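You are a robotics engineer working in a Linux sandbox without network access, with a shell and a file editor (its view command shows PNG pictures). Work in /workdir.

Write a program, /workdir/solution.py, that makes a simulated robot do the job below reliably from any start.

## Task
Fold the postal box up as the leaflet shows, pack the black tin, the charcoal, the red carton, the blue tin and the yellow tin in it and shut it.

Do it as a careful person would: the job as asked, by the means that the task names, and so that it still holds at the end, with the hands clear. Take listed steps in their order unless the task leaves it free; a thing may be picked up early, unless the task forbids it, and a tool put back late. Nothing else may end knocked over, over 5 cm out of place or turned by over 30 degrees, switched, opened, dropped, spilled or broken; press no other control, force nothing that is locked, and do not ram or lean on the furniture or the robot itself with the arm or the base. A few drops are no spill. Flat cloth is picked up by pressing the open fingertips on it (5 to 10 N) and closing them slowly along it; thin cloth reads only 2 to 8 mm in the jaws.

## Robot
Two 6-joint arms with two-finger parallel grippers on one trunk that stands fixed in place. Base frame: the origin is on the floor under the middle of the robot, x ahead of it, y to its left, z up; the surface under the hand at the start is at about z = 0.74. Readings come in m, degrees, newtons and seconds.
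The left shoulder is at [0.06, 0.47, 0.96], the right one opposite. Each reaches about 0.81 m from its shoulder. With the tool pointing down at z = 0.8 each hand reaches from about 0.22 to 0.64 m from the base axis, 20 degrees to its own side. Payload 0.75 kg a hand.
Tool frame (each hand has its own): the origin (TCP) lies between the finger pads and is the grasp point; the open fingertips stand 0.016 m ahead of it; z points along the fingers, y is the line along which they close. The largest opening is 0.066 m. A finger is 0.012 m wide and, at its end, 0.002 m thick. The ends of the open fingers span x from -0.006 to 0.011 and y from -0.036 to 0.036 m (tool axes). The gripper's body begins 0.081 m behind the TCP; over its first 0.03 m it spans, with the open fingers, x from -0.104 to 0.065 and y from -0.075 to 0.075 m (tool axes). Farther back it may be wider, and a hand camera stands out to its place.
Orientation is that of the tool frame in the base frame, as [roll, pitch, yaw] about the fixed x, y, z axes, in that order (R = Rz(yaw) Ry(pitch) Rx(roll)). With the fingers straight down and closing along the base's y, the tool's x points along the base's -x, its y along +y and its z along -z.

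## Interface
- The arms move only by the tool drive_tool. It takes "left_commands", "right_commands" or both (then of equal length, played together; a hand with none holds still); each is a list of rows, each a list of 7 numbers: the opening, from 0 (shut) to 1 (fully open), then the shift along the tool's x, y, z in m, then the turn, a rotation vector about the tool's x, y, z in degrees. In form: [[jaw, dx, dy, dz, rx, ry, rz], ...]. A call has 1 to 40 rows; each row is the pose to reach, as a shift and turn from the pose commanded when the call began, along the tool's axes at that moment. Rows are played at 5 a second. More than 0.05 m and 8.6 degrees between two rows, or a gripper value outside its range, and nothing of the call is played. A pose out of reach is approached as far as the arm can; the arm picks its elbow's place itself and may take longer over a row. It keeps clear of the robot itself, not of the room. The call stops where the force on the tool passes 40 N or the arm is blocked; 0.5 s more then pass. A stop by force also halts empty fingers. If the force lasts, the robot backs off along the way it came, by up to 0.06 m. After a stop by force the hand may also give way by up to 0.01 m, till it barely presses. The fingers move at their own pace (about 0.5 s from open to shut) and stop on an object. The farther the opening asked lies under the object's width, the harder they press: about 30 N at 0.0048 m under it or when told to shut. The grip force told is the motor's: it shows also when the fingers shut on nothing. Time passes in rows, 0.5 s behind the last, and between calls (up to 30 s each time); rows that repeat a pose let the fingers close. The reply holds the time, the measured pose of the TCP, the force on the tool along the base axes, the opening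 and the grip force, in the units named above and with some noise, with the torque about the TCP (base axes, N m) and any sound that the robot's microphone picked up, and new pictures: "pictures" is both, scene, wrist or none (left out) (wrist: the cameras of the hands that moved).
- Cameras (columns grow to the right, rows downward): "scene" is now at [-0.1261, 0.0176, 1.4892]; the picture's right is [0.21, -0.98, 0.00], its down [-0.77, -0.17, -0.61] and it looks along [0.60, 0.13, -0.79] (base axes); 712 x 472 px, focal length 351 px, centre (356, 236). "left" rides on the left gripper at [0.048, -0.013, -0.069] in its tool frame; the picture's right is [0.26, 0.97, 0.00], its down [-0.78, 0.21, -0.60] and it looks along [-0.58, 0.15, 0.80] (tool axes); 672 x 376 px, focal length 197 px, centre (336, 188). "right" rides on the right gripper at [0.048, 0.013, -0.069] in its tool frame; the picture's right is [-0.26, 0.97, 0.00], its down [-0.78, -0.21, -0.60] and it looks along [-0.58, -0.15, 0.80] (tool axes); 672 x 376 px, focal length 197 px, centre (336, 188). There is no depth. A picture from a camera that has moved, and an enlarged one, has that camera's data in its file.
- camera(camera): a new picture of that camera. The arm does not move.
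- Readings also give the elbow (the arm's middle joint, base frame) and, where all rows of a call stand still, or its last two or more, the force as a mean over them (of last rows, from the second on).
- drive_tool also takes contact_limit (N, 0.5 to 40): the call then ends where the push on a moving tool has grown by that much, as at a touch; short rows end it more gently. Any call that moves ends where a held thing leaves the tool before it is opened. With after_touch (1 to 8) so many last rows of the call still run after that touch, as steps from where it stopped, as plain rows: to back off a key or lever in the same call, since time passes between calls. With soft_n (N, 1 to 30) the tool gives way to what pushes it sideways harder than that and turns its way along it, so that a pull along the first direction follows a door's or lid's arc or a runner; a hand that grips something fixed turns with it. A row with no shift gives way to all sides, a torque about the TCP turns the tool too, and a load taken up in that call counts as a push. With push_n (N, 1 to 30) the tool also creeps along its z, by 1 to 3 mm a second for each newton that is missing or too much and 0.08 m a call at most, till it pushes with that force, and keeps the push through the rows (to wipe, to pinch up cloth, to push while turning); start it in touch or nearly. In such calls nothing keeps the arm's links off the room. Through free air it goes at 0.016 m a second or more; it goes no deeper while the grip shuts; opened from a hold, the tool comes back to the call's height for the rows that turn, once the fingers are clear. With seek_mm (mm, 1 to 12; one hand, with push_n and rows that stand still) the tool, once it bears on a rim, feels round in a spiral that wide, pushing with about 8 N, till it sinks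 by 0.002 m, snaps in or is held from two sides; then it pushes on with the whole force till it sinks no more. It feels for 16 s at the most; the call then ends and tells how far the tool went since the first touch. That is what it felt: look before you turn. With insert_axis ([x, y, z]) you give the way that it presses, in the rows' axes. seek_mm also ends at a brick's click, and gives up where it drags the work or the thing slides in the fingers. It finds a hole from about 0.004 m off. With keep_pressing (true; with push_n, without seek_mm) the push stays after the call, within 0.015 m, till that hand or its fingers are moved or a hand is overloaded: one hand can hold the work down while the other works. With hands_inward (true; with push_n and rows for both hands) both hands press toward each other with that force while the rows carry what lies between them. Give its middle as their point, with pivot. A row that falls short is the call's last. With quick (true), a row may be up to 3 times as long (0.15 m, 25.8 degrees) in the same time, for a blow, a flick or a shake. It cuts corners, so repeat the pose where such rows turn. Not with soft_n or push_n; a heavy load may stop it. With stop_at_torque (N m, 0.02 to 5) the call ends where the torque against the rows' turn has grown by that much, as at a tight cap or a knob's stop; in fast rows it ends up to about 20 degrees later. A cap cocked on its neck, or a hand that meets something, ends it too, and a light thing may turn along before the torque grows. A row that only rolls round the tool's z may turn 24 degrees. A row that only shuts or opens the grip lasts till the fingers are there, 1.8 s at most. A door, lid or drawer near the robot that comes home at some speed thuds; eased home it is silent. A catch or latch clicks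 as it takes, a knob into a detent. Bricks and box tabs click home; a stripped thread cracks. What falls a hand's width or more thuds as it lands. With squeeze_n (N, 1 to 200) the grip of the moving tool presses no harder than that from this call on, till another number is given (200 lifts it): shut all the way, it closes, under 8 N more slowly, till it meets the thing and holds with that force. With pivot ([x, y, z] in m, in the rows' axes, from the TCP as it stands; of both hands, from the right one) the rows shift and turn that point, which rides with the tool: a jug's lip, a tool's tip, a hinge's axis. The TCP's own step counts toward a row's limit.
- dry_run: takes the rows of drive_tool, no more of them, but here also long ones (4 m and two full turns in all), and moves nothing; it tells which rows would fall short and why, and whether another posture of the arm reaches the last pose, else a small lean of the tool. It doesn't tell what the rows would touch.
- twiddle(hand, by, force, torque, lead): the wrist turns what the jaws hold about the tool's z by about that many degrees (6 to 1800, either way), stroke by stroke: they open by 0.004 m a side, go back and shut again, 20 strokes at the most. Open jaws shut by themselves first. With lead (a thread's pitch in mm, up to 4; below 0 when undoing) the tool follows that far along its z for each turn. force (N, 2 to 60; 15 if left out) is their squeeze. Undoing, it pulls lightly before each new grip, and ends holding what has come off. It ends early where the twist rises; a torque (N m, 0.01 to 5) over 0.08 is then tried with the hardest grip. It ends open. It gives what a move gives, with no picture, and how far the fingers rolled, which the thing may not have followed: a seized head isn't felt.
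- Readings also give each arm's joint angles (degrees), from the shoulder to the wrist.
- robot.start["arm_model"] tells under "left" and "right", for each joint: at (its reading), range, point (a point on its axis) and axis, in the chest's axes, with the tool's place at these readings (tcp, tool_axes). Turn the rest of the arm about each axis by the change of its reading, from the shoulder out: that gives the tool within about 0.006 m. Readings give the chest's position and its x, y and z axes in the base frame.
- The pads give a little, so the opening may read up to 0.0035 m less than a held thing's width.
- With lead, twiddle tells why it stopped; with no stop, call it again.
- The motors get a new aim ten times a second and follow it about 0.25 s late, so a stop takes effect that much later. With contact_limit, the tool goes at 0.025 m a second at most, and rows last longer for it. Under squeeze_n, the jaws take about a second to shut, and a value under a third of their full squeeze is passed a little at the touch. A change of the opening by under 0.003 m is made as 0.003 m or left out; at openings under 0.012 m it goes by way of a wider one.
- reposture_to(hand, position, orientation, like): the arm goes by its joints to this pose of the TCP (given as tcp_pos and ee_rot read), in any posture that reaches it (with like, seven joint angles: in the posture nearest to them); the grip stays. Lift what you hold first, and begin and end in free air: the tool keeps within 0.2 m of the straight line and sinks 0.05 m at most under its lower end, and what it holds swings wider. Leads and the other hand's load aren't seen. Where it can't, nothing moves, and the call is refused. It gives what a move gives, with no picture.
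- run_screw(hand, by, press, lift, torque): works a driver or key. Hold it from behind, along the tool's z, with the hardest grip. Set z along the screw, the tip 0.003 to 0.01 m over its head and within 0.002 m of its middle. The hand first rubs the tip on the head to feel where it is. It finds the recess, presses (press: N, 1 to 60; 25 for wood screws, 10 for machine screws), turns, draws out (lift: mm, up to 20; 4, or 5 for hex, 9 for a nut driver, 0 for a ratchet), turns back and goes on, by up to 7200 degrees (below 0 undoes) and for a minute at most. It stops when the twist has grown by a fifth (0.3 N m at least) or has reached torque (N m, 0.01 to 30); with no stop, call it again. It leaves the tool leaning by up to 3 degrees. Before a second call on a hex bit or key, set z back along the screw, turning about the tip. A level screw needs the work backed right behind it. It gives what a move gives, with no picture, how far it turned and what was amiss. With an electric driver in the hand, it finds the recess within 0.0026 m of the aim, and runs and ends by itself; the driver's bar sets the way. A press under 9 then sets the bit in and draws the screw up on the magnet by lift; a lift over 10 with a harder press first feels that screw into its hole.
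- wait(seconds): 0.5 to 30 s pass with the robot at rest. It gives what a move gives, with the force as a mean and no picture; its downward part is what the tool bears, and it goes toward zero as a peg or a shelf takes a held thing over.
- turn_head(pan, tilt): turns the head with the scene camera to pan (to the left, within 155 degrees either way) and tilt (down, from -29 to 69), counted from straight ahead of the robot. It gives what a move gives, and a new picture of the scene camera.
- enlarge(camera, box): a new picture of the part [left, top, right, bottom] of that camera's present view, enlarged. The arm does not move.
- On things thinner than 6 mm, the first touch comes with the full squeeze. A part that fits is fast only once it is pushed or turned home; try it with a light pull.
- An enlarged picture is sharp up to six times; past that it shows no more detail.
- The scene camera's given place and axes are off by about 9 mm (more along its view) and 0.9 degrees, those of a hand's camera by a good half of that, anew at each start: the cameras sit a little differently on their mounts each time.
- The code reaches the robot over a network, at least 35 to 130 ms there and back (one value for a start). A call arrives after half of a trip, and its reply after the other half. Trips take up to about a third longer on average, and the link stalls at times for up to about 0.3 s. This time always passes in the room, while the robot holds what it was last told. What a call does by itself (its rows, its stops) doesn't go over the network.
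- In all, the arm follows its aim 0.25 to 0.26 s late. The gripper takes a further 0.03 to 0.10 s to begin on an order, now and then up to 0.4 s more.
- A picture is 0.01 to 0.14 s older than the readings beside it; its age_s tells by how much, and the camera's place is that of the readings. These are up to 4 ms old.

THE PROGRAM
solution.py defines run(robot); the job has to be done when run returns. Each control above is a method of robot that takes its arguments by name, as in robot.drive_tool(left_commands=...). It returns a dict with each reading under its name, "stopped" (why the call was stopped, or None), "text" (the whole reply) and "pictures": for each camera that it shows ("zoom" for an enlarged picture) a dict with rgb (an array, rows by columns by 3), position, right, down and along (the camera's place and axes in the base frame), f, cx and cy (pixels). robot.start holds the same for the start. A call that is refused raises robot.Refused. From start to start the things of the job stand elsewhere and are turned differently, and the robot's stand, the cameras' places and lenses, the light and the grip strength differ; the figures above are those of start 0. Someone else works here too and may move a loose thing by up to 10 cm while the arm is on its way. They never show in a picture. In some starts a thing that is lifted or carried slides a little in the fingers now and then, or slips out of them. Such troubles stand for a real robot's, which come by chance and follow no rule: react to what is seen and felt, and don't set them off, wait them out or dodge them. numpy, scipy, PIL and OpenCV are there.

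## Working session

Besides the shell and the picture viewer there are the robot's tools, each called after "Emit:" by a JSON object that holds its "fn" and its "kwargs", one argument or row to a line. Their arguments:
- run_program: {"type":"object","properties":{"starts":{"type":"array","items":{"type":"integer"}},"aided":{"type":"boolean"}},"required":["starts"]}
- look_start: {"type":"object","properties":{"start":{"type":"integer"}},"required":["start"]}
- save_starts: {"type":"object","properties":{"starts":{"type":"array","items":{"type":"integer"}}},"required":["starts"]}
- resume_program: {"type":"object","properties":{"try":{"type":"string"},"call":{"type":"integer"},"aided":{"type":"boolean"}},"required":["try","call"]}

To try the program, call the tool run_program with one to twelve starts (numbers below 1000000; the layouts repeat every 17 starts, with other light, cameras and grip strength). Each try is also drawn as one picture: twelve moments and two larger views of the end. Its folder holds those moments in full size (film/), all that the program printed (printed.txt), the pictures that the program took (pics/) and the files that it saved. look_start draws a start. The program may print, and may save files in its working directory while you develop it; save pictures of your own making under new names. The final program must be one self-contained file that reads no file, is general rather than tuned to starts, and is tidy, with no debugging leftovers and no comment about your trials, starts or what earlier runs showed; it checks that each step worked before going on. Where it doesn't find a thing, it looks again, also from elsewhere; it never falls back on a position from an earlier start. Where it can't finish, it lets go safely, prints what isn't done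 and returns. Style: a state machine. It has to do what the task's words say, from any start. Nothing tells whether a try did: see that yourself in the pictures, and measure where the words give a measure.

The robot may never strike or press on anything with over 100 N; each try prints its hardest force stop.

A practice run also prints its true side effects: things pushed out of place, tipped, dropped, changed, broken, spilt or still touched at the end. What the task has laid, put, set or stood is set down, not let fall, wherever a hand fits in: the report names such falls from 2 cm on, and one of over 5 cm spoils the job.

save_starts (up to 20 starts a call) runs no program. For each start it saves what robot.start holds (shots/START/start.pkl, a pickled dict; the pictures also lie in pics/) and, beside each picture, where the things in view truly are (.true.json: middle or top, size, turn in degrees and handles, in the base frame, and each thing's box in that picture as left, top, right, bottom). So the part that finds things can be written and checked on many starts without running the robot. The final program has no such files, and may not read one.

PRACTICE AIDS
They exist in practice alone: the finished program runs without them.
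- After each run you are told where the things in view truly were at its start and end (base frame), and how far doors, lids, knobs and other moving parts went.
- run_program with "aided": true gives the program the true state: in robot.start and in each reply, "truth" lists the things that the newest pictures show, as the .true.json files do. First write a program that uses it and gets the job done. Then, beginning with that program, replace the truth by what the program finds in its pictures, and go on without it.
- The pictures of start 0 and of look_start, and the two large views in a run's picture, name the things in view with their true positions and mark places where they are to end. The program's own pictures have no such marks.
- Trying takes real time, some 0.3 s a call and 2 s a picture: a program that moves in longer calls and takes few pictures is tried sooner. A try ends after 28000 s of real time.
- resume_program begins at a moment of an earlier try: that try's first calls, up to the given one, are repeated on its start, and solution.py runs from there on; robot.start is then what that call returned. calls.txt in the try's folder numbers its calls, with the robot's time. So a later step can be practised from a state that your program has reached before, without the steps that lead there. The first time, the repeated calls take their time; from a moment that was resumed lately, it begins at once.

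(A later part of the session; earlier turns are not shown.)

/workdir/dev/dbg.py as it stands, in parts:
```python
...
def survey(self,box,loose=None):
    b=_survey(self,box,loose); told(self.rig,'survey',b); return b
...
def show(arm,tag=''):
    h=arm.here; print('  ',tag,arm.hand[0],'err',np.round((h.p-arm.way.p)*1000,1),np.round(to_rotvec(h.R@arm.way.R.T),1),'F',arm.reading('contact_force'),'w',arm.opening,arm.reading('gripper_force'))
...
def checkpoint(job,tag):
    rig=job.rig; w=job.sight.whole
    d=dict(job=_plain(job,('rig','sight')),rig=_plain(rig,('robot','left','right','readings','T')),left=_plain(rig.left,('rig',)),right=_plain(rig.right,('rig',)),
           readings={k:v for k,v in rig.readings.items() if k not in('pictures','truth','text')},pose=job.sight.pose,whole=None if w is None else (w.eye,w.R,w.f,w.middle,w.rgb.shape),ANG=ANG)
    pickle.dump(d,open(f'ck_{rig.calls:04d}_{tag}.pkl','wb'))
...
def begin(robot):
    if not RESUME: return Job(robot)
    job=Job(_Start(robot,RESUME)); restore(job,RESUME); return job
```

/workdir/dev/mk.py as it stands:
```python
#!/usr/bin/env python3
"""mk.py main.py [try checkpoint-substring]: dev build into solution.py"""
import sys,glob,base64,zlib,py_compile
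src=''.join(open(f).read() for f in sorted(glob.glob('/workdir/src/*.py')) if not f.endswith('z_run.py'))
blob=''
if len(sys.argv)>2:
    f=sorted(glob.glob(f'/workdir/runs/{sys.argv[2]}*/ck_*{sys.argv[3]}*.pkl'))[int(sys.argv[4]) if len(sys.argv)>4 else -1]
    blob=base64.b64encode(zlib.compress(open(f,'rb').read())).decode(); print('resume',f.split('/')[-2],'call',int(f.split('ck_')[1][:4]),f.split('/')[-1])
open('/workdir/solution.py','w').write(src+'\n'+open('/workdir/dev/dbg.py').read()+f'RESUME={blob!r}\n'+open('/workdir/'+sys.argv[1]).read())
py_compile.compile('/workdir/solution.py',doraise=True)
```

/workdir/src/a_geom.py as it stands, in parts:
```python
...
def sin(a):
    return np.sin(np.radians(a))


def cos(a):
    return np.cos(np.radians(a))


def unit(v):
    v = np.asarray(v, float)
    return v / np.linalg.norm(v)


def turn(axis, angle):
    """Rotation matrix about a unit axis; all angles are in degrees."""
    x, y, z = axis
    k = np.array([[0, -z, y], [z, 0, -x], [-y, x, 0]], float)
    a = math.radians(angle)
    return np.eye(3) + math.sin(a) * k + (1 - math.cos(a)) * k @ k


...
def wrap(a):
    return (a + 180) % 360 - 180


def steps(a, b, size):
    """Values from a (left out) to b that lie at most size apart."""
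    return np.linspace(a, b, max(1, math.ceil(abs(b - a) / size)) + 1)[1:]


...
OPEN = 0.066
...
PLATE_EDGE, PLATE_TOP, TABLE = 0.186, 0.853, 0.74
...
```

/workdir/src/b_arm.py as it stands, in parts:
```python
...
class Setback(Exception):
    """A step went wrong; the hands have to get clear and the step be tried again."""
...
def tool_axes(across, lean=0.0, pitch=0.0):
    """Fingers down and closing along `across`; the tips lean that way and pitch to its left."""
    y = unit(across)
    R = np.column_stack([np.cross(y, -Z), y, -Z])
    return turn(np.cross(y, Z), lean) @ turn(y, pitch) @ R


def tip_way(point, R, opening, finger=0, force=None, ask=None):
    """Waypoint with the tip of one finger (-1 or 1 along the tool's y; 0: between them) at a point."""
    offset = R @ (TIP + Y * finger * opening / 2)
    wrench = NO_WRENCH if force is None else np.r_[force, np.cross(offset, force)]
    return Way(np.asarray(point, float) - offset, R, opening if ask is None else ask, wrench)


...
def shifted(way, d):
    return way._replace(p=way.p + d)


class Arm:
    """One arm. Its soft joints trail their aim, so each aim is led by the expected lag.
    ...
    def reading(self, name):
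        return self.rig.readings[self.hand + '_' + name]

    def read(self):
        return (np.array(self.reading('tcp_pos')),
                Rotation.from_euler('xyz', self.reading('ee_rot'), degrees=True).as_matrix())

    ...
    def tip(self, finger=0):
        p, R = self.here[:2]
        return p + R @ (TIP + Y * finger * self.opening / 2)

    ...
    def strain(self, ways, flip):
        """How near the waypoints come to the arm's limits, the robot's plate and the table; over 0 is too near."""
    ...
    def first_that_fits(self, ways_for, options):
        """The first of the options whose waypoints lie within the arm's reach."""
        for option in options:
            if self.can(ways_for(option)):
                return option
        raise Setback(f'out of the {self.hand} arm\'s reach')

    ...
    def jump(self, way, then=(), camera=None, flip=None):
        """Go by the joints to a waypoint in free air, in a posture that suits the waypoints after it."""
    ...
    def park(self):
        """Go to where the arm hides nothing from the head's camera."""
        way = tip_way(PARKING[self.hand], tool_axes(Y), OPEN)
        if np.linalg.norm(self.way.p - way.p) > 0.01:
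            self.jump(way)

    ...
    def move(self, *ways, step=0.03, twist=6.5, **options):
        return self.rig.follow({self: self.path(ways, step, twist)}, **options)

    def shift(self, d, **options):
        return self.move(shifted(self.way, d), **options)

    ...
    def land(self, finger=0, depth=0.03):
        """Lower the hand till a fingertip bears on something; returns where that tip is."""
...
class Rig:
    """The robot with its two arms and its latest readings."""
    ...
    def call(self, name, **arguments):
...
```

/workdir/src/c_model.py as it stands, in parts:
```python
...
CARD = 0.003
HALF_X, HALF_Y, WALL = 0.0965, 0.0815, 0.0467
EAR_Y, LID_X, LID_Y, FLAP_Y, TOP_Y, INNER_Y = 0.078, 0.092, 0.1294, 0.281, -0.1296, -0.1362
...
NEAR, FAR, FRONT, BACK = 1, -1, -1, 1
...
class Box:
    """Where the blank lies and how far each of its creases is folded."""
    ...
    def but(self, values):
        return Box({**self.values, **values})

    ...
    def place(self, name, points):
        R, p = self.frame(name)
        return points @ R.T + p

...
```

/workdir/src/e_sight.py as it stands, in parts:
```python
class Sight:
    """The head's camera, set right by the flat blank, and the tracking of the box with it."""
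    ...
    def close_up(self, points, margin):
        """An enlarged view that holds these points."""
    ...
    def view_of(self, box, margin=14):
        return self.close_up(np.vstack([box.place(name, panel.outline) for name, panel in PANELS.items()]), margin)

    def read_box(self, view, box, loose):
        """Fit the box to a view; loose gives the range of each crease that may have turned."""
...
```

```bash
cd /workdir; cat > src/f_sides.py <<'E'


# ---------------------------------------------------------------- the sides
# A flat side offers no hold. One finger pins it beside its back ear while the other bows that ear up;
# the raised ear is a handle to bend the side up a little; then the side can be pinched and folded over.

EAR_LENGTH = 0.0546
PIN_FORCE = 22


def ear_lift_way(box, s, pitch, lean, opening=OPEN, force=0, ask=None, pin=None):
    """The front finger on the side next to its back ear, the other one beyond that ear's end."""
    pin = box(s * 0.123, EAR_Y + EAR_LENGTH - 0.0615, CARD) if pin is None else pin
    return tip_way(pin, tool_axes(-box.y, lean, pitch), opening, 1, -force * Z, ask)


def ear_lift_ways(box, s, pitch):
    return [shifted(ear_lift_way(box, s, pitch, -5), 0.04 * Z), ear_lift_way(box, s, pitch, 5, force=PIN_FORCE),
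            shifted(ear_lift_way(box, s, pitch, -49, 0.056, PIN_FORCE), -0.01 * box.y)]


def lift_ear(rig, s):
    arm, box = rig.right, rig.box
    pitch = arm.first_that_fits(lambda a: ear_lift_ways(box, s, a), EAR_LIFT_PITCHES)
    top, *rest = ear_lift_ways(box, s, pitch)
    arm.jump(top, rest, camera=box.x)
    arm.move(top, shifted(ear_lift_way(box, s, pitch, -4), 0.008 * Z), step=0.015)
    pin = arm.land(1)
    show(arm, 'landed %s' % ((pin - box(s * 0.123, EAR_Y + EAR_LENGTH - 0.0615, CARD)) @ box.R * 1000).round(1))
    level = math.degrees(math.asin((CARD + 0.0009) / OPEN))

    def way(lean, opening=OPEN, force=PIN_FORCE, ask=None):
        return ear_lift_way(box, s, pitch, lean, opening, force, ask, pin)

    arm.move(way(-3, force=8), way(-1, force=14), way(1, force=20), way(level), way(level))
    show(arm, 'level %s' % ((arm.tip(-1) - pin) @ box.R * 1000).round(1))
    arm.move(*[way(level, w, ask=0.03) for w in (0.064, 0.063, 0.062, 0.062, 0.062, 0.062)], squeeze_n=13)
    show(arm, 'closed')
    gap = arm.opening + 0.0015 - EAR_LENGTH
    if not 0.003 < gap < 0.012:
        raise Setback('the finger missed the end of the ear')

    def raised(angle, opening=None, force=PIN_FORCE, ask=0.03):
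        along, up = gap + EAR_LENGTH * cos(angle), EAR_LENGTH * sin(angle)
        return way(level - 1 - math.degrees(math.atan2(up, along)), opening or math.hypot(along, up), force, ask)

    arm.move(*[raised(a) for a in steps(0, 24, 3)])
    arm.move(*[raised(a) for a in steps(24, 58, 4)], *[raised(58)] * 22, squeeze_n=9)
    show(arm, 'up')
    arm.move(*[raised(58, w, ask=OPEN) for w in (0.062, 0.065, OPEN)], squeeze_n=200)
    arm.move(*[raised(a, OPEN, 0, OPEN) for a in steps(58, 24, 6)],
             *[shifted(raised(a, OPEN, 0, OPEN), h * Z) for a, h in ((18, 0.004), (12, 0.01), (6, 0.02), (0, 0.06))])


EAR_LIFT_PITCHES = 0, -8, -14, -20, -26
WRENCH_PITCHES = 0, 10, 20, 30
PINCH_POSES = [(lean, pitch) for lean in (25, 20) for pitch in (0, 10, 20, 30, 40)]
FOLD_PITCHES = 0, 10, 20, -10, 30


def wrench_way(box, s, pitch, angle, ask=0.01):
    """The raised back ear held by its two edges, and turned with the side about the side's crease."""
    ear, inward = box['ear', s, BACK], -s * box.x
    height = max(0.0075, CARD / 2 + 0.033 * sin(ear) - 0.010)
    grip = np.array([s * 0.1198, EAR_Y + 0.033 * cos(ear) - 0.008 * np.tan(np.radians(pitch)), height])
    hinge = box(s * HALF_X, grip[1], CARD / 2)
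    fold = turn(np.cross(Z, inward), angle)
    return tip_way(hinge + fold @ (box(*grip) - hinge), tool_axes(inward, -angle, s * pitch), 0.043, ask=ask)


def wrench_ways(box, s, pitch):
    return [shifted(wrench_way(box, s, pitch, box['side', s], OPEN), 0.06 * Z),
            wrench_way(box, s, pitch, box['side', s]), wrench_way(box, s, pitch, 58)]


def wrench_side(rig, s, goal):
    arm, box = rig.right, rig.box
    pitch = arm.first_that_fits(lambda a: wrench_ways(box, s, a) + wrench_ways(goal, s, a), WRENCH_PITCHES)
    start = box['side', s]
    top, *rest = wrench_ways(box, s, pitch)
    arm.jump(top, rest + wrench_ways(goal, s, pitch))
    arm.move(top, wrench_way(box, s, pitch, start, OPEN), step=0.02)
    arm.grip(0.01, 6)
    show(arm, 'ear gripped')
    if not 0.036 < arm.opening < 0.046:
        raise Setback('the fingers missed the ear')
    arm.move(wrench_way(goal, s, pitch, start), step=0.012, twist=3)
    arm.move(*[wrench_way(goal, s, pitch, a) for a in steps(start, 60, 4)], *[wrench_way(goal, s, pitch, 60)] * 30)
    show(arm, 'wrenched')
    arm.move(*[wrench_way(goal, s, pitch, a) for a in steps(60, 33, 6)])
    arm.grip(0.054)
    arm.shift(-0.07 * arm.way.R[:, 2])


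def wall_way(box, s, angle, pitch, y=0.03, height=0.016, opening=0.0):
    """The side between the fingers while it stands at this angle."""
    inward = -s * box.x
    fold = turn(np.cross(Z, inward), angle - 90)
    return tip_way(box(s * HALF_X, y, CARD / 2) + fold @ Z * height, fold @ tool_axes(inward, 0, s * pitch), opening)


def pinch_ways(box, s, lean, pitch):
    """The outer finger goes in under the leaning side; then the jaws close while they rise with its rim."""
    inward, start = -s * box.x, box['side', s]
    R = tool_axes(inward, lean, s * pitch)
    down = unit(R[:, 2] - box.y * (R[:, 2] @ box.y))

    def rim(angle):
        return box(s * (HALF_X + WALL * cos(angle) + CARD / 2 * sin(angle)), 0.03, CARD / 2 + WALL * sin(angle))

    depth = min(0.031, (rim(start)[2] - TABLE - 0.004) / cos(lean))
    ways = [tip_way(rim(start) + down * d - inward * c, R, 0.045, -1)
            for d, c in ((-0.03, 0.012), (0, 0.009), (depth, 0.006))]
    for angle in (start, *steps(start, 90 - lean, 5)):
        gap = depth * np.tan(np.radians(max(0, 90 - lean - angle))) + CARD
        ways.append(tip_way(rim(angle) + down * depth - inward * 0.002 * gap / 0.02, R, gap, -1, ask=gap - CARD))
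    return ways


def overfold_ways(box, s, pitch):
    return [wall_way(box, s, a, pitch) for a in (90, 116, 142)]


def fold_side(rig, s, goal, rest):
    arm, box = rig.right, rig.box
    lean, pitch = arm.first_that_fits(lambda a: pinch_ways(box, s, *a), PINCH_POSES)
    ways = pinch_ways(box, s, lean, pitch)
    arm.jump(ways[0], ways[1:] + overfold_ways(goal, s, pitch), camera=box.y)
    arm.move(*ways[:3], ways[3], ways[3], step=0.015)
    arm.move(*[w for way in ways[4:] for w in (way, way)])
    show(arm, 'pinching')
    arm.grip(0, 4)
    show(arm, 'pinched')
    if arm.opening < 0.0008:
        raise Setback('the fingers missed the side')
    height = (arm.tip() - box(s * HALF_X, 0.03, CARD / 2)) @ (Z * cos(lean) + s * box.x * sin(lean))
    print('height', height)
    arm.move(wall_way(box, s, 90, pitch, height=height), wall_way(goal, s, 90, pitch, height=height), step=0.015, twist=4)
    arm.move(*[wall_way(goal, s, a, pitch, height=height) for a in steps(90, 143, 2.5)])
    rig.call('wait', seconds=7)
    show(arm, 'held')
    arm.move(*[wall_way(goal, s, a, pitch, height=height) for a in steps(143, 86, 6)])
    arm.move(wall_way(rest, s, 86, pitch, height=height), step=0.015, twist=4)
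    arm.grip(0.02)
    arm.shift(0.07 * Z)
E
cat > dev/fake.py <<'E'
import glob
for f in sorted(glob.glob('/workdir/src/*.py')):
    if 'z_run' not in f: exec(open(f).read())
np.set_printoptions(precision=3, suppress=True, linewidth=200)
class FR: far_limit=0.62; box=None; room=Rig.room
def fake(hand):
    a=Arm.__new__(Arm); a.hand=hand; a.errors=np.zeros(18); a.errors[11]=-0.011; a.flip=np.eye(3); a.rig=FR(); return a
RIGHT,LEFT=fake('right'),fake('left')
def margin(arm,ways): return -min(arm.strain(ways,f) for f in (np.eye(3),turn(Z,180)))
def fmap(title,arm,fn,options,vals={},yaws=(160,180,200),xs=np.arange(0.34,0.501,0.02),ys=(-0.08,-0.13,-0.18,-0.23,-0.28)):
    print(title,' x=',xs.round(2))
    for y in ys:
        row=[]
        for yaw in yaws:
            r=''
            for x in xs:
                b=Box({'x':x,'y':y,'yaw':yaw,**vals}); k=next((i for i,o in enumerate(options) if margin(arm,fn(b,o))>1.5),None); r+='.' if k is None else '0123456789abcdefghijklmnopqrstuvwxyz'[k]
            row.append(r)
        print('  y=%.2f'%y,'   '.join(row))
E
cat > /tmp/t7.py <<'E'
exec(open('/workdir/dev/fake.py').read())
for s in (1,-1):
    fmap(f'lift {s}',RIGHT,lambda b,o:ear_lift_ways(b,s,o),EAR_LIFT_PITCHES,yaws=(152,166,180,195,210))
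    fmap(f'wrench {s}',RIGHT,lambda b,o:wrench_ways(b,s,o),WRENCH_PITCHES,{('ear',s,1):28},yaws=(152,166,180,195,210))
    fmap(f'pinch {s}',RIGHT,lambda b,o:pinch_ways(b,s,*o)[::3],PINCH_POSES,{('side',s):33},yaws=(152,166,180,195,210))
    fmap(f'over {s}',RIGHT,lambda b,o:overfold_ways(b,s,o),(0,10,20,30,40),yaws=(152,166,180,195,210))
E
python3 /tmp/t7.py
```

```text
lift 1  x= [0.34 0.36 0.38 0.4  0.42 0.44 0.46 0.48 0.5 ]
  y=-0.08 .........   ...0124..   ..0000001   ..0000000   .00000000
  y=-0.13 ....01...   ...000001   ..0000000   ..0000000   .00000000
  y=-0.18 ....00000   ...000000   ..0000000   ..0000000   .00000000
  y=-0.23 ....00000   ...000000   ..0000000   ..0000000   .00000000
  y=-0.28 ....00000   ...000000   ..0000000   ..0000000   .00000000
wrench 1  x= [0.34 0.36 0.38 0.4  0.42 0.44 0.46 0.48 0.5 ]
  y=-0.08 ....00000   ...000001   ...000012   200002...   000......
  y=-0.13 ....00000   ...000000   ...000001   2000002..   0000.....
  y=-0.18 ....00000   ...000000   ...000000   20000002.   000000...
  y=-0.23 ....00000   ...000000   ...000000   20000000.   0000000..
  y=-0.28 ....00000   ...000000   ...000000   200000000   0000000..
pinch 1  x= [0.34 0.36 0.38 0.4  0.42 0.44 0.46 0.48 0.5 ]
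  y=-0.08 ....00000   ....50000   ....50000   ...200000   830000000
  y=-0.13 ....00000   ....50000   ....50000   ...200000   830000000
  y=-0.18 ....00000   ....50000   ....50000   ...400000   830000000
  y=-0.23 ....00000   ....50000   ....50000   ...400000   830000000
  y=-0.28 ....00000   ....50000   ....50000   ...400000   830000000
over 1  x= [0.34 0.36 0.38 0.4  0.42 0.44 0.46 0.48 0.5 ]
  y=-0.08 .00000112   .0000112.   .000122..   10112....   012......
  y=-0.13 .00000001   .00000012   .0000012.   100012...   0000.....
  y=-0.18 .00000000   .00000001   .00000012   1000001..   000001...
  y=-0.23 .00000000   .00000000   .00000001   10000001.   0000000..
  y=-0.28 .00000000   .00000000   .00000000   100000001   00000000.
lift -1  x= [0.34 0.36 0.38 0.4  0.42 0.44 0.46 0.48 0.5 ]
  y=-0.08 4........   4........   4........   4........   44.......
  y=-0.13 0134.....   1234.....   2234.....   2234.....   223......
  y=-0.18 000134...   001234...   011234...   0124.....   013......
  y=-0.23 0000123..   0000123..   0001123..   002444...   013......
  y=-0.28 00000124.   0000013..   000134...   0024.....   01333....
wrench -1  x= [0.34 0.36 0.38 0.4  0.42 0.44 0.46 0.48 0.5 ]
  y=-0.08 000000001   0000002..   00000....   0000.....   00.......
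  y=-0.13 000000001   0000002..   00000....   0000.....   000......
  y=-0.18 000000001   0000002..   00000....   0000.....   000......
  y=-0.23 000000001   0000002..   00000....   0000.....   000......
  y=-0.28 000000001   0000002..   00000....   0000.....   000......
pinch -1  x= [0.34 0.36 0.38 0.4  0.42 0.44 0.46 0.48 0.5 ]
  y=-0.08 000128...   0128.....   23.......   9........   .........
  y=-0.13 000128...   0028.....   13.......   4........   .........
  y=-0.18 000128...   0028.....   03.......   2........   9........
  y=-0.23 000128...   0028.....   03.......   05.......   4........
  y=-0.28 000128...   0028.....   03.......   05.......   05.......
over -1  x= [0.34 0.36 0.38 0.4  0.42 0.44 0.46 0.48 0.5 ]
  y=-0.08 00000001.   0000001..   000001...   00012....   001......
  y=-0.13 00000001.   0000001..   000000...   000001...   00000....
  y=-0.18 00000001.   0000001..   000000...   000000...   000000...
  y=-0.23 00000001.   0000001..   000000...   000000...   000000...
  y=-0.28 00000001.   0000001..   000000...   000000...   000000...
```

```bash
cd /workdir; python3 - <<'E'
s=open('src/f_sides.py').read()
s=s.replace("""def wrench_side(rig, s, goal):
    arm, box = rig.right, rig.box
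    pitch = arm.first_that_fits(lambda a: wrench_ways(box, s, a) + wrench_ways(goal, s, a), WRENCH_PITCHES)""","""def wrench_side(rig, s):
    arm, box = rig.right, rig.box
    pitch = arm.first_that_fits(lambda a: wrench_ways(box, s, a), WRENCH_PITCHES)""").replace("rest + wrench_ways(goal, s, pitch))","rest)").replace("    arm.move(wrench_way(goal, s, pitch, start), step=0.012, twist=3)\n","").replace("wrench_way(goal,","wrench_way(box,")
s=s.replace("def fold_side(rig, s, goal, rest):","def fold_side(rig, s):").replace("lambda a: pinch_ways(box, s, *a), PINCH","lambda a: pinch_ways(box, s, *a) + overfold_ways(box, s, a[1]), PINCH").replace("wall_way(box, s, 90, pitch, height=height), wall_way(goal, s, 90, pitch, height=height), step=0.015, twist=4)","wall_way(box, s, 90, pitch, height=height), twist=4)").replace("    arm.move(wall_way(rest, s, 86, pitch, height=height), step=0.015, twist=4)\n","").replace("goal","box")
s+='''

def drag_way(box, heading, force=0):
    return tip_way(box(0, 0, CARD), tool_axes(turn(Z, heading) @ box.x), OPEN, force=-force * Z)


def drag_box(rig, goal):
    """Slide the box over the table with both fingertips on its floor."""
    arm, box = rig.right, rig.box
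    count = max(len(steps(0, np.linalg.norm(goal.centre - box.centre), 0.008)),
                len(steps(0, wrap(goal['yaw'] - box['yaw']), 3)))
    stages = [box.but({'x': box['x'] + t * (goal['x'] - box['x']), 'y': box['y'] + t * (goal['y'] - box['y']),
                       'yaw': box['yaw'] + t * wrap(goal['yaw'] - box['yaw'])}) for t in np.linspace(0, 1, count + 1)]

    def ways(heading):
        return [shifted(drag_way(box, heading), 0.07 * Z), drag_way(box, heading), drag_way(goal, heading)]

    heading = arm.first_that_fits(ways, (90, 45, 0, 135))
    top, *rest = ways(heading)
    arm.jump(top, rest)
    arm.move(top, shifted(drag_way(box, heading), 0.006 * Z), step=0.02)
    arm.move(drag_way(box, heading), drag_way(box, heading, 5), *[drag_way(b, heading, 10) for b in stages])
    show(arm, 'dragged')
    arm.move(drag_way(goal, heading, 10), drag_way(goal, heading), shifted(drag_way(goal, heading), 0.07 * Z))
'''
open('src/f_sides.py','w').write(s)
E
cat > dev/m2.py <<'E'
class Job:
    def __init__(self,robot): self.rig=Rig(robot); self.sight=Sight(self.rig)
def look(job,tag,exp={},loose={}):
    job.rig.right.park(); job.sight.survey(job.rig.box.but(exp),loose); checkpoint(job,tag)
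def drag(job,x,y,yaw):
    g={'x':x,'y':y,'yaw':yaw}; drag_box(job.rig,job.rig.box.but(g)); look(job,'drag',g)
def side(job,s):
    rig=job.rig
    lift_ear(rig,s); look(job,'lift',{('ear',s,1):28},{('ear',s,1):(0,60)})
    wrench_side(rig,s); look(job,'wrench',{('side',s):33},{('side',s):(0,60),('ear',s,1):(0,60)})
    fold_side(rig,s); look(job,'fold',{('side',s):83},{('side',s):(10,110),('ear',s,1):(-5,60)})
def run(robot):
    job=begin(robot); rig,sight=job.rig,job.sight; rig.far_limit=0.62
    drag(job,0.42,-0.165,168); side(job,1)
    drag(job,0.375,-0.165,162); side(job,-1)
E
dev/mk.py dev/m2.py 041_start3 cal
```

```text
resume 041_start3 call 92 ck_0092_cal.pkl
```

Emit:
{"fn": "resume_program", "kwargs": {
  "try": "041_start3",
  "call": 92,
  "aided": true
}}

```text
start 3: the program crashed; ended at 117 s after 18 calls; force stops 1, the hardest at 43 N; side effects: post box right side is still touched; picture: runs/042_start3/film.png
truly, at the start (base frame, m): postal box middle [0.441, -0.193, 0.742], turned -150.0 degrees; black tin middle [0.546, 0.134, 0.758], turned -84.0 degrees; postal box inside top [0.442, -0.195, 0.743], turned -150.0 degrees; charcoal middle [0.471, 0.135, 0.758], turned -91.0 degrees; red carton middle [0.406, 0.135, 0.757], turned -98.0 degrees; blue tin middle [0.342, 0.172, 0.758], turned -91.0 degrees; yellow tin middle [0.311, 0.103, 0.758], turned -91.0 degrees; postal box right front ear middle [0.283, -0.162, 0.742], turned to -0.0 degrees (shut 90.0, open 0.0); postal box front wall middle [0.387, -0.102, 0.742], turned to -0.0 degrees (shut 90.0, open 0.0); postal box wall top middle [0.373, -0.079, 0.742], turned to 0.0 degrees (shut 90.0, open 0.0); postal box inner wall middle [0.36, -0.055,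 0.742], turned to 0.0 degrees (shut 90.0, open 0.0); order board middle [0.426, 0.135, 0.744], turned -91.0 degrees; postal box right side middle [0.337, -0.255, 0.742], turned to -0.0 degrees (shut 90.0, open 0.0); postal box left front ear middle [0.49, -0.04, 0.742], turned to -0.0 degrees (shut 90.0, open 0.0); top rail middle [0.35, 0.35, 0.746], turned -90.0 degrees; picture ledge middle [0.505, 0.272, 0.748], turned 0.0 degrees
truly, at the end (base frame, m): postal box middle [0.448, -0.175, 0.742], turned -155.0 degrees; black tin middle [0.546, 0.134, 0.758], turned -84.0 degrees; postal box inside top [0.448, -0.176, 0.743], turned -155.0 degrees; charcoal middle [0.471, 0.135, 0.758], turned -91.0 degrees; red carton middle [0.406, 0.135, 0.757], turned -98.0 degrees; blue tin middle [0.342, 0.172, 0.758], turned -91.0 degrees; yellow tin middle [0.311, 0.103, 0.758], turned -91.0 degrees; postal box right back ear middle [0.381, -0.318, 0.754], turned to 28.7 degrees (shut 90.0, open 0.0); postal box right side middle [0.338, -0.226, 0.741], turned to -0.1 degrees (shut 90.0, open 0.0); postal box back wall middle [0.492, -0.271, 0.742], turned to 0.1 degrees (shut 90.0, open 0.0); postal box right lid wing middle [0.436, -0.411, 0.742], turned to 0.1 degrees (shut 90.0, open 0.0); postal box lid middle [0.535, -0.362, 0.742], turned to -0.0 degrees (shut 90.0, open 0.0); postal box right front ear middle [0.293, -0.128, 0.742], turned to 0.1 degrees (shut 90.0, open 0.0); ledge peg middle [0.333, 0.49, 0.747], turned -90.0 degrees; postal box front wall middle [0.403, -0.079, 0.742], turned to 0.0 degrees (shut 90.0, open 0.0); wing nut middle [0.335, 0.542, 0.749], turned -90.0 degrees
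truly, parts that move: postal box right front ear turns from 90 (shut) to 0 (open) degrees: -0 at the start, -0 to 0.1 on the way, 0.1 at the end; postal box front wall turns from 90 (shut) to 0 (open) degrees: -0 at the start, -0 to 0.1 on the way, 0 at the end; postal box wall top turns from 90 (shut) to 0 (open) degrees: 0 at the start, 0 to 0 on the way, 0 at the end; postal box inner wall turns from 90 (shut) to 0 (open) degrees: 0 at the start, 0 to 0 on the way, 0 at the end; postal box right side turns from 90 (shut) to 0 (open) degrees: -0 at the start, -0.2 to 0.3 on the way, -0.1 at the end; postal box left front ear turns from 90 (shut) to 0 (open) degrees: -0 at the start, -0 to -0 on the way, 0 at the end; postal box left side turns from 90 (shut) to 0 (open) degrees: -0 at the start, -0 to 0.2 on the way, 0.2 at the end; postal box back wall turns from 90 (shut) to 0 (open) degrees: 0 at the start, 0 to 0.1 on the way, 0.1 at the end
   dragged r err [-0.  -6.9 -3.1] [-0.6  0.8 -0.3] F [-3.1, -8.7, 15.0] w 0.0648 0.1
[100] survey t=95.9 true [0.445, -0.172] -153, est [ 0.444 -0.173] -152.8
   landed [-0.9 -0.1 -3.6] r err [0. 0. 0.] [0. 0. 0.] F [-2.9, -1.4, 15.9] w 0.0659 0.1
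   level [-0.4 65.9 -2.5] r err [ 0.  -0.   0.9] [-0.7 -0.5  0.7] F [-6.9, -0.1, 24.1] w 0.0655 0.0
   closed r err [ 2.  -4.7  0.7] [-0.6 -0.3  0.7] F [0.6, -4.8, 13.0] w 0.058 10.1
   up r err [ 0.5 -6.8  0.4] [-0.1  0.5 -1.5] F [3.2, -10.4, 26.8] w 0.0533 7.2
   TEXT stopped in row 2 (right hand): the force on the tool passed its limit at 43 N (the readings are from after the stop); the commanded pose is now the measured one
Traceback (most recent call last):
  File "solution.py", line 1102, in run
    drag(job,0.42,-0.165,168); side(job,1)
                               ~~~~^^^^^^^
  File "solution.py", line 1097, in side
    lift_ear(rig,s); look(job,'lift',{('ear',s,1):28},{('ear',s,1):(0,60)})
    ~~~~~~~~^^^^^^^
  File "solution.py", line 918, in lift_ear
    arm.move(*[raised(58, w, ask=OPEN) for w in (0.062, 0.065, OPEN)], squeeze_n=200)
    ~~~~~~~~^^^^^^^^^^^^^^^^^^^^^^^^^^^^^^^^^^^^^^^^^^^^^^^^^^^^^^^^^^^^^^^^^^^^^^^^^
  File "solution.py", line 342, in move
    return self.rig.follow({self: self.path(ways, step, twist)}, **options)
           ~~~~~~~~~~~~~~~^^^^^^^^^^^^^^^^^^^^^^^^^^^^^^^^^^^^^^^^^^^^^^^^^
  File "solution.py", line 416, in follow
    raise Setback(reply['stopped'] or 'a hand fell short of its path')
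<run_path>.Setback: stopped in row 2 (right hand): the force on the tool passed its limit at 43 N (the readings are from after the stop); the commanded pose is now the measured one
```

```bash
cd /workdir
python3 - <<'E'
s=open('src/f_sides.py').read()
s=s.replace("""    arm.move(*[raised(58, w, ask=OPEN) for w in (0.062, 0.065, OPEN)], squeeze_n=200)
    arm.move(*[raised(a, OPEN, 0, OPEN) for a in steps(58, 24, 6)],
             *[shifted(raised(a, OPEN, 0, OPEN), h * Z) for a, h in ((18, 0.004), (12, 0.01), (6, 0.02), (0, 0.06))])
""","""    arm.move(raised(58, force=10), *[shifted(raised(58, w, 0, OPEN), 0.004 * Z) for w in (0.062, OPEN, OPEN)])
    arm.move(*[shifted(raised(a, OPEN, 0, OPEN), h * Z) for a, h in
               ((45, 0.004), (30, 0.005), (20, 0.008), (12, 0.014), (6, 0.025), (0, 0.06))], squeeze_n=200)
""")
s=s.replace("""def wrench_side(rig, s):
    arm, box = rig.right, rig.box
    pitch = arm.first_that_fits(lambda a: wrench_ways(box, s, a), WRENCH_PITCHES)""","""def wrench_side(rig, s, goal):
    arm, box = rig.right, rig.box
    pitch = arm.first_that_fits(lambda a: wrench_ways(box, s, a)[:2] + wrench_ways(goal, s, a), WRENCH_PITCHES)""")
s=s.replace("""    top, *rest = wrench_ways(box, s, pitch)
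    arm.jump(top, rest)""","""    top, low, _ = wrench_ways(box, s, pitch)
    arm.jump(top, [low] + wrench_ways(goal, s, pitch))""")
s=s.replace("""    arm.move(*[wrench_way(box, s, pitch, a) for a in steps(start, 60, 4)], *[wrench_way(box, s, pitch, 60)] * 30)""","""    arm.move(*[wrench_way(b, s, pitch, start) for b in slide(box, goal)])
    arm.move(*[wrench_way(goal, s, pitch, a) for a in steps(start, 60, 4)], *[wrench_way(goal, s, pitch, 60)] * 30)""").replace("wrench_way(box, s, pitch, a) for a in steps(60","wrench_way(goal, s, pitch, a) for a in steps(60")
s=s.replace("def fold_side(rig, s):","def fold_side(rig, s, goal):").replace("""    arm.grip(0.02)
""","""    arm.move(*[wall_way(b, s, 86, pitch, height=height) for b in slide(box, goal)])
    arm.grip(0.02)
""").replace("overfold_ways(box, s, pitch), camera","overfold_ways(box, s, pitch) + [wall_way(goal, s, 86, pitch)], camera")
a=s.index("def drag_way(")
s=s[:a].rstrip()+"\n"
s=s.replace("def ear_lift_way(",'''def slide(box, goal):
    """The box at small steps on its way to another place."""
    change = {'x': goal['x'] - box['x'], 'y': goal['y'] - box['y'], 'yaw': wrap(goal['yaw'] - box['yaw'])}
    size = max(math.hypot(change['x'], change['y']) / 0.01, abs(change['yaw']) / 3, 1)
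    return [box.but({name: box[name] + t * d for name, d in change.items()}) for t in steps(0, 1, 1 / size)]


def ear_lift_way(''',1)
open('src/f_sides.py','w').write(s)
E
cat > dev/m2.py <<'E'
class Job:
    def __init__(self,robot): self.rig=Rig(robot); self.sight=Sight(self.rig)
def look(job,tag,exp={},loose={}):
    job.rig.right.park(); job.sight.survey(job.rig.box.but(exp),loose); checkpoint(job,tag)
def P(x,y,yaw): return {'x':x,'y':y,'yaw':yaw}
def side(job,s,g1,g2):
    rig=job.rig
    lift_ear(rig,s); look(job,'lift',{('ear',s,1):28},{('ear',s,1):(0,60)})
    wrench_side(rig,s,rig.box.but(g1)); look(job,'wrench',{('side',s):33,**g1},{('side',s):(0,60),('ear',s,1):(0,60)})
    fold_side(rig,s,rig.box.but(g2)); look(job,'fold',{('side',s):83,**g2},{('side',s):(10,110),('ear',s,1):(-5,60)})
def run(robot):
    job=begin(robot); rig,sight=job.rig,job.sight; rig.far_limit=0.63
    side(job,1,P(0.44,-0.175,180),P(0.385,-0.175,163))
    side(job,-1,P(0.375,-0.175,163),P(0.41,-0.15,180))
E
dev/mk.py dev/m2.py 041_start3 cal
```

```text
resume 041_start3 call 92 ck_0092_cal.pkl
```

Emit:
{"fn": "resume_program", "kwargs": {
  "try": "041_start3",
  "call": 92,
  "aided": true
}}

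```text
start 3: the program crashed; ended at 94 s after 7 calls; force stops 0; side effects: post box right side is still touched; post box right back ear is still touched; picture: runs/043_start3/film.png
truly, at the start (base frame, m): postal box middle [0.441, -0.193, 0.742], turned -150.0 degrees; black tin middle [0.546, 0.134, 0.758], turned -84.0 degrees; postal box inside top [0.442, -0.195, 0.743], turned -150.0 degrees; charcoal middle [0.471, 0.135, 0.758], turned -91.0 degrees; red carton middle [0.406, 0.135, 0.757], turned -98.0 degrees; blue tin middle [0.342, 0.172, 0.758], turned -91.0 degrees; yellow tin middle [0.311, 0.103, 0.758], turned -91.0 degrees; postal box right front ear middle [0.283, -0.162, 0.742], turned to -0.0 degrees (shut 90.0, open 0.0); postal box front wall middle [0.387, -0.102, 0.742], turned to -0.0 degrees (shut 90.0, open 0.0); postal box wall top middle [0.373, -0.079, 0.742], turned to 0.0 degrees (shut 90.0, open 0.0); postal box inner wall middle [0.36, -0.055, 0.742], turned to 0.0 degrees (shut 90.0, open 0.0); order board middle [0.426, 0.135, 0.744], turned -91.0 degrees; postal box right side middle [0.337, -0.255, 0.742], turned to -0.0 degrees (shut 90.0, open 0.0); postal box left front ear middle [0.49, -0.04, 0.742], turned to -0.0 degrees (shut 90.0, open 0.0); top rail middle [0.35, 0.35, 0.746], turned -90.0 degrees; picture ledge middle [0.505, 0.272, 0.748], turned 0.0 degrees
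truly, at the end (base frame, m): postal box middle [0.441, -0.196, 0.742], turned -149.0 degrees; black tin middle [0.546, 0.134, 0.758], turned -84.0 degrees; postal box inside top [0.442, -0.198, 0.743], turned -149.0 degrees; charcoal middle [0.471, 0.135, 0.758], turned -91.0 degrees; red carton middle [0.406, 0.135, 0.757], turned -98.0 degrees; blue tin middle [0.342, 0.172, 0.758], turned -91.0 degrees; yellow tin middle [0.311, 0.103, 0.758], turned -91.0 degrees; postal box right back ear middle [0.392, -0.349, 0.742], turned to 0.3 degrees (shut 90.0, open 0.0); postal box right lid wing middle [0.454, -0.433, 0.742], turned to 0.0 degrees (shut 90.0, open 0.0); postal box right side middle [0.338, -0.258, 0.741], turned to -0.0 degrees (shut 90.0, open 0.0); postal box back wall middle [0.496, -0.287, 0.742], turned to 0.0 degrees (shut 90.0, open 0.0); postal box lid middle [0.547, -0.373, 0.742], turned to -0.0 degrees (shut 90.0, open 0.0); postal box right front ear middle [0.283, -0.166, 0.742], turned to 0.0 degrees (shut 90.0, open 0.0); ledge peg middle [0.333, 0.49, 0.747], turned -90.0 degrees; postal box lid flap middle [0.597, -0.456, 0.742], turned to 0.0 degrees (shut 90.0, open 0.0); wing nut middle [0.335, 0.542, 0.749], turned -90.0 degrees
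truly, parts that move: postal box right front ear turns from 90 (shut) to 0 (open) degrees: -0 at the start, -0 to -0 on the way, 0 at the end; postal box front wall turns from 90 (shut) to 0 (open) degrees: -0 at the start, -0 to -0 on the way, -0 at the end; postal box wall top turns from 90 (shut) to 0 (open) degrees: 0 at the start, 0 to 0 on the way, 0 at the end; postal box inner wall turns from 90 (shut) to 0 (open) degrees: 0 at the start, 0 to 0 on the way, 0 at the end; postal box right side turns from 90 (shut) to 0 (open) degrees: -0 at the start, -0.1 to -0 on the way, -0 at the end; postal box left front ear turns from 90 (shut) to 0 (open) degrees: -0 at the start, -0 to -0 on the way, -0 at the end; postal box right back ear turns from 90 (shut) to 0 (open) degrees: 0 at the start, 0 to 0.3 on the way, 0.3 at the end; postal box right lid wing turns from 90 (shut) to 0 (open) degrees: 0 at the start, 0 to 0 on the way, 0 at the end
   landed [-1.2  0.1 -3.6] r err [0. 0. 0.] [0. 0. 0.] F [-2.9, -1.6, 16.0] w 0.0659 0.1
   level [-0.  66.  -2.6] r err [-0.1 -0.3  0.9] [-0.6 -0.4  0.5] F [-6.9, 0.1, 25.7] w 0.0655 0.2
   closed r err [ 2.2 -4.5  0.7] [-0.5 -0.3  0.7] F [4.8, -4.0, 11.2] w 0.0551 11.1
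Traceback (most recent call last):
  File "solution.py", line 1086, in run
    side(job,1,P(0.44,-0.175,180),P(0.385,-0.175,163))
    ~~~~^^^^^^^^^^^^^^^^^^^^^^^^^^^^^^^^^^^^^^^^^^^^^^
  File "solution.py", line 1081, in side
    lift_ear(rig,s); look(job,'lift',{('ear',s,1):28},{('ear',s,1):(0,60)})
    ~~~~~~~~^^^^^^^
  File "solution.py", line 916, in lift_ear
    raise Setback('the finger missed the end of the ear')
<run_path>.Setback: the finger missed the end of the ear
```

```bash
cd /workdir; cat > dev/m3.py <<'E'
class Job:
    def __init__(self,robot): self.rig=Rig(robot); self.sight=Sight(self.rig)
def trial(job,s,dip,sq,F,pitch=0):
    rig=job.rig; arm,box=rig.right,rig.box
    arm.move(shifted(ear_lift_way(box,s,pitch,-4),0.008*Z),step=0.015,squeeze_n=200)
    pin=arm.land(1); level=math.degrees(math.asin((CARD+dip)/OPEN))
    way=lambda lean,opening=OPEN,force=F,ask=None: ear_lift_way(box,s,pitch,lean,opening,force,ask,pin)
    arm.move(way(-3,force=8),way(-1,force=14),way(1,force=F),way(level),way(level))
    d0=(arm.tip(1)-arm.tip(-1))[2]*1000; f0=arm.reading('contact_force')[2]
    arm.move(*[way(level,w,ask=0.03) for w in (0.064,0.063,0.062,0.062,0.062,0.062)],squeeze_n=sq)
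    w0=arm.opening; f1=arm.reading('contact_force')[2]; A=((arm.tip(1)-pin)@box.R*1000).round(1); gap=max(0.003,w0+0.0015-EAR_LENGTH)
    def raised(angle,opening=None,force=F,ask=0.03):
        along,up=gap+EAR_LENGTH*cos(angle),EAR_LENGTH*sin(angle)
        return way(level-1-math.degrees(math.atan2(up,along)),opening or math.hypot(along,up),force,ask)
    e=None
    if w0>0.05:
        arm.move(*[raised(a) for a in steps(0,13,3)]); job.sight.close_up(box(s*0.12,0.1)[None],40); e=rig.T['postal box %s back ear'%('right' if s>0 else 'left')]['now']
    w1=arm.opening
    print(f'dip {dip*1000:.1f} sq {sq} F {F}: d {d0:.1f} Fz {f0:.0f}/{f1:.0f} w {w0*1000:.1f} A {A} -> w {w1*1000:.1f} ear {e}')
    arm.move(raised(3,force=8),shifted(raised(0,OPEN,0,OPEN),0.004*Z),shifted(raised(0,OPEN,0,OPEN),0.03*Z))
    rig.box=job.sight.read_box(job.sight.view_of(box),box,{})
def run(robot):
    job=begin(robot); rig,sight=job.rig,job.sight; rig.far_limit=0.63
    top,*rest=ear_lift_ways(rig.box,1,0); rig.right.jump(top,rest,camera=rig.box.x)
    for sq,F in ((13,22),(9,22),(7,18)):
        for dip in (0.9,0.4,-0.1,-0.6,-1.1): trial(job,1,dip/1000,sq,F)
E
dev/mk.py dev/m3.py 041_start3 cal
```

```text
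resume 041_start3 call 92 ck_0092_cal.pkl
```

Emit:
{"fn": "resume_program", "kwargs": {
  "try": "041_start3",
  "call": 92,
  "aided": true
}}

```text
start 3: the program ran to its end; ended at 256 s after 151 calls; force stops 0; side effects: none; picture: runs/044_start3/film.png
truly, at the start (base frame, m): postal box middle [0.441, -0.193, 0.742], turned -150.0 degrees; black tin middle [0.546, 0.134, 0.758], turned -84.0 degrees; postal box inside top [0.442, -0.195, 0.743], turned -150.0 degrees; charcoal middle [0.471, 0.135, 0.758], turned -91.0 degrees; red carton middle [0.406, 0.135, 0.757], turned -98.0 degrees; blue tin middle [0.342, 0.172, 0.758], turned -91.0 degrees; yellow tin middle [0.311, 0.103, 0.758], turned -91.0 degrees; postal box right front ear middle [0.283, -0.162, 0.742], turned to -0.0 degrees (shut 90.0, open 0.0); postal box front wall middle [0.387, -0.102, 0.742], turned to -0.0 degrees (shut 90.0, open 0.0); postal box wall top middle [0.373, -0.079, 0.742], turned to 0.0 degrees (shut 90.0, open 0.0); postal box inner wall middle [0.36, -0.055, 0.742], turned to 0.0 degrees (shut 90.0, open 0.0); order board middle [0.426, 0.135, 0.744], turned -91.0 degrees; postal box right side middle [0.337, -0.255, 0.742], turned to -0.0 degrees (shut 90.0, open 0.0); postal box left front ear middle [0.49, -0.04, 0.742], turned to -0.0 degrees (shut 90.0, open 0.0); top rail middle [0.35, 0.35, 0.746], turned -90.0 degrees; picture ledge middle [0.505, 0.272, 0.748], turned 0.0 degrees
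truly, at the end (base frame, m): postal box middle [0.428, -0.161, 0.742], turned -156.0 degrees; black tin middle [0.546, 0.134, 0.758], turned -84.0 degrees; postal box inside top [0.429, -0.163, 0.743], turned -156.0 degrees; charcoal middle [0.471, 0.135, 0.758], turned -91.0 degrees; red carton middle [0.406, 0.135, 0.757], turned -98.0 degrees; blue tin middle [0.342, 0.172, 0.758], turned -91.0 degrees; yellow tin middle [0.311, 0.103, 0.758], turned -91.0 degrees; postal box right back ear middle [0.361, -0.307, 0.743], turned to 4.1 degrees (shut 90.0, open 0.0); postal box right lid wing middle [0.414, -0.398, 0.742], turned to 0.0 degrees (shut 90.0, open 0.0); postal box right side middle [0.318, -0.211, 0.741], turned to -0.0 degrees (shut 90.0, open 0.0); postal box back wall middle [0.471, -0.258, 0.742], turned to -0.0 degrees (shut 90.0, open 0.0); postal box lid middle [0.513, -0.349, 0.742], turned to 0.0 degrees (shut 90.0, open 0.0); postal box right front ear middle [0.274, -0.113, 0.742], turned to 0.0 degrees (shut 90.0, open 0.0); ledge peg middle [0.333, 0.49, 0.747], turned -90.0 degrees; postal box lid flap middle [0.553, -0.437, 0.742], turned to 0.0 degrees (shut 90.0, open 0.0); wing nut middle [0.335, 0.542, 0.749], turned -90.0 degrees
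truly, parts that move: postal box right front ear turns from 90 (shut) to 0 (open) degrees: -0 at the start, -0 to -0 on the way, 0 at the end; postal box front wall turns from 90 (shut) to 0 (open) degrees: -0 at the start, -0 to -0 on the way, 0 at the end; postal box wall top turns from 90 (shut) to 0 (open) degrees: 0 at the start, 0 to 0 on the way, 0 at the end; postal box inner wall turns from 90 (shut) to 0 (open) degrees: 0 at the start, 0 to 0 on the way, 0 at the end; postal box right side turns from 90 (shut) to 0 (open) degrees: -0 at the start, -0.2 to -0 on the way, -0 at the end; postal box left front ear turns from 90 (shut) to 0 (open) degrees: -0 at the start, -0 to -0 on the way, -0 at the end; postal box right back ear turns from 90 (shut) to 0 (open) degrees: 0 at the start, 0 to 17.8 on the way, 4.1 at the end; postal box right lid wing turns from 90 (shut) to 0 (open) degrees: 0 at the start, 0 to 0 on the way, 0 at the end
dip 0.9 sq 13 F 22: d 3.1 Fz 25/13 w 56.2 A [ 1.   7.4 -0. ] -> w 52.6 ear 13.5
dip 0.4 sq 13 F 22: d 2.8 Fz 23/14 w 60.8 A [ 0.5  4.  -0. ] -> w 52.2 ear 12.9
dip -0.1 sq 13 F 22: d 2.6 Fz 21/16 w 61.2 A [ 0.5  1.8 -0.1] -> w 52.2 ear 13.3
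dip -0.6 sq 13 F 22: d 2.2 Fz 23/28 w 60.8 A [ 0.1  0.8 -0.1] -> w 50.0 ear 0.0
dip -1.1 sq 13 F 22: d 1.5 Fz 25/20 w 60.8 A [ 0.1  0.5 -0.1] -> w 56.2 ear 14.0
dip 0.9 sq 9 F 22: d 3.1 Fz 34/19 w 57.6 A [-0.2  8.2  0.1] -> w 56.2 ear 13.5
dip 0.4 sq 9 F 22: d 2.7 Fz 26/16 w 60.5 A [0.5 4.3 0. ] -> w 60.1 ear 14.0
dip -0.1 sq 9 F 22: d 2.5 Fz 27/26 w 61.2 A [ 0.2  0.4 -0.2] -> w 60.5 ear 14.5
dip -0.6 sq 9 F 22: d 1.8 Fz 26/20 w 60.8 A [0.2 0.1 0.3] -> w 59.8 ear 15.1
dip -1.1 sq 9 F 22: d 1.5 Fz 26/21 w 60.8 A [ 0.   0.  -0.2] -> w 59.0 ear 15.3
dip 0.9 sq 7 F 18: d 3.1 Fz 34/15 w 58.3 A [-0.1  7.2  0.2] -> w 56.9 ear 15.1
dip 0.4 sq 7 F 18: d 2.8 Fz 26/17 w 61.2 A [0.3 3.8 0.2] -> w 60.5 ear 16.4
dip -0.1 sq 7 F 18: d 2.4 Fz 23/22 w 64.4 A [-0.1  0.3  0.1] -> w 59.8 ear 14.0
dip -0.6 sq 7 F 18: d 2.0 Fz 21/7 w 61.2 A [-0.1  0.2 -0.1] -> w 60.1 ear 17.1
dip -1.1 sq 7 F 18: d 1.7 Fz 19/28 w 60.8 A [-0.1  0.4 -0. ] -> w 58.7 ear 17.7
```

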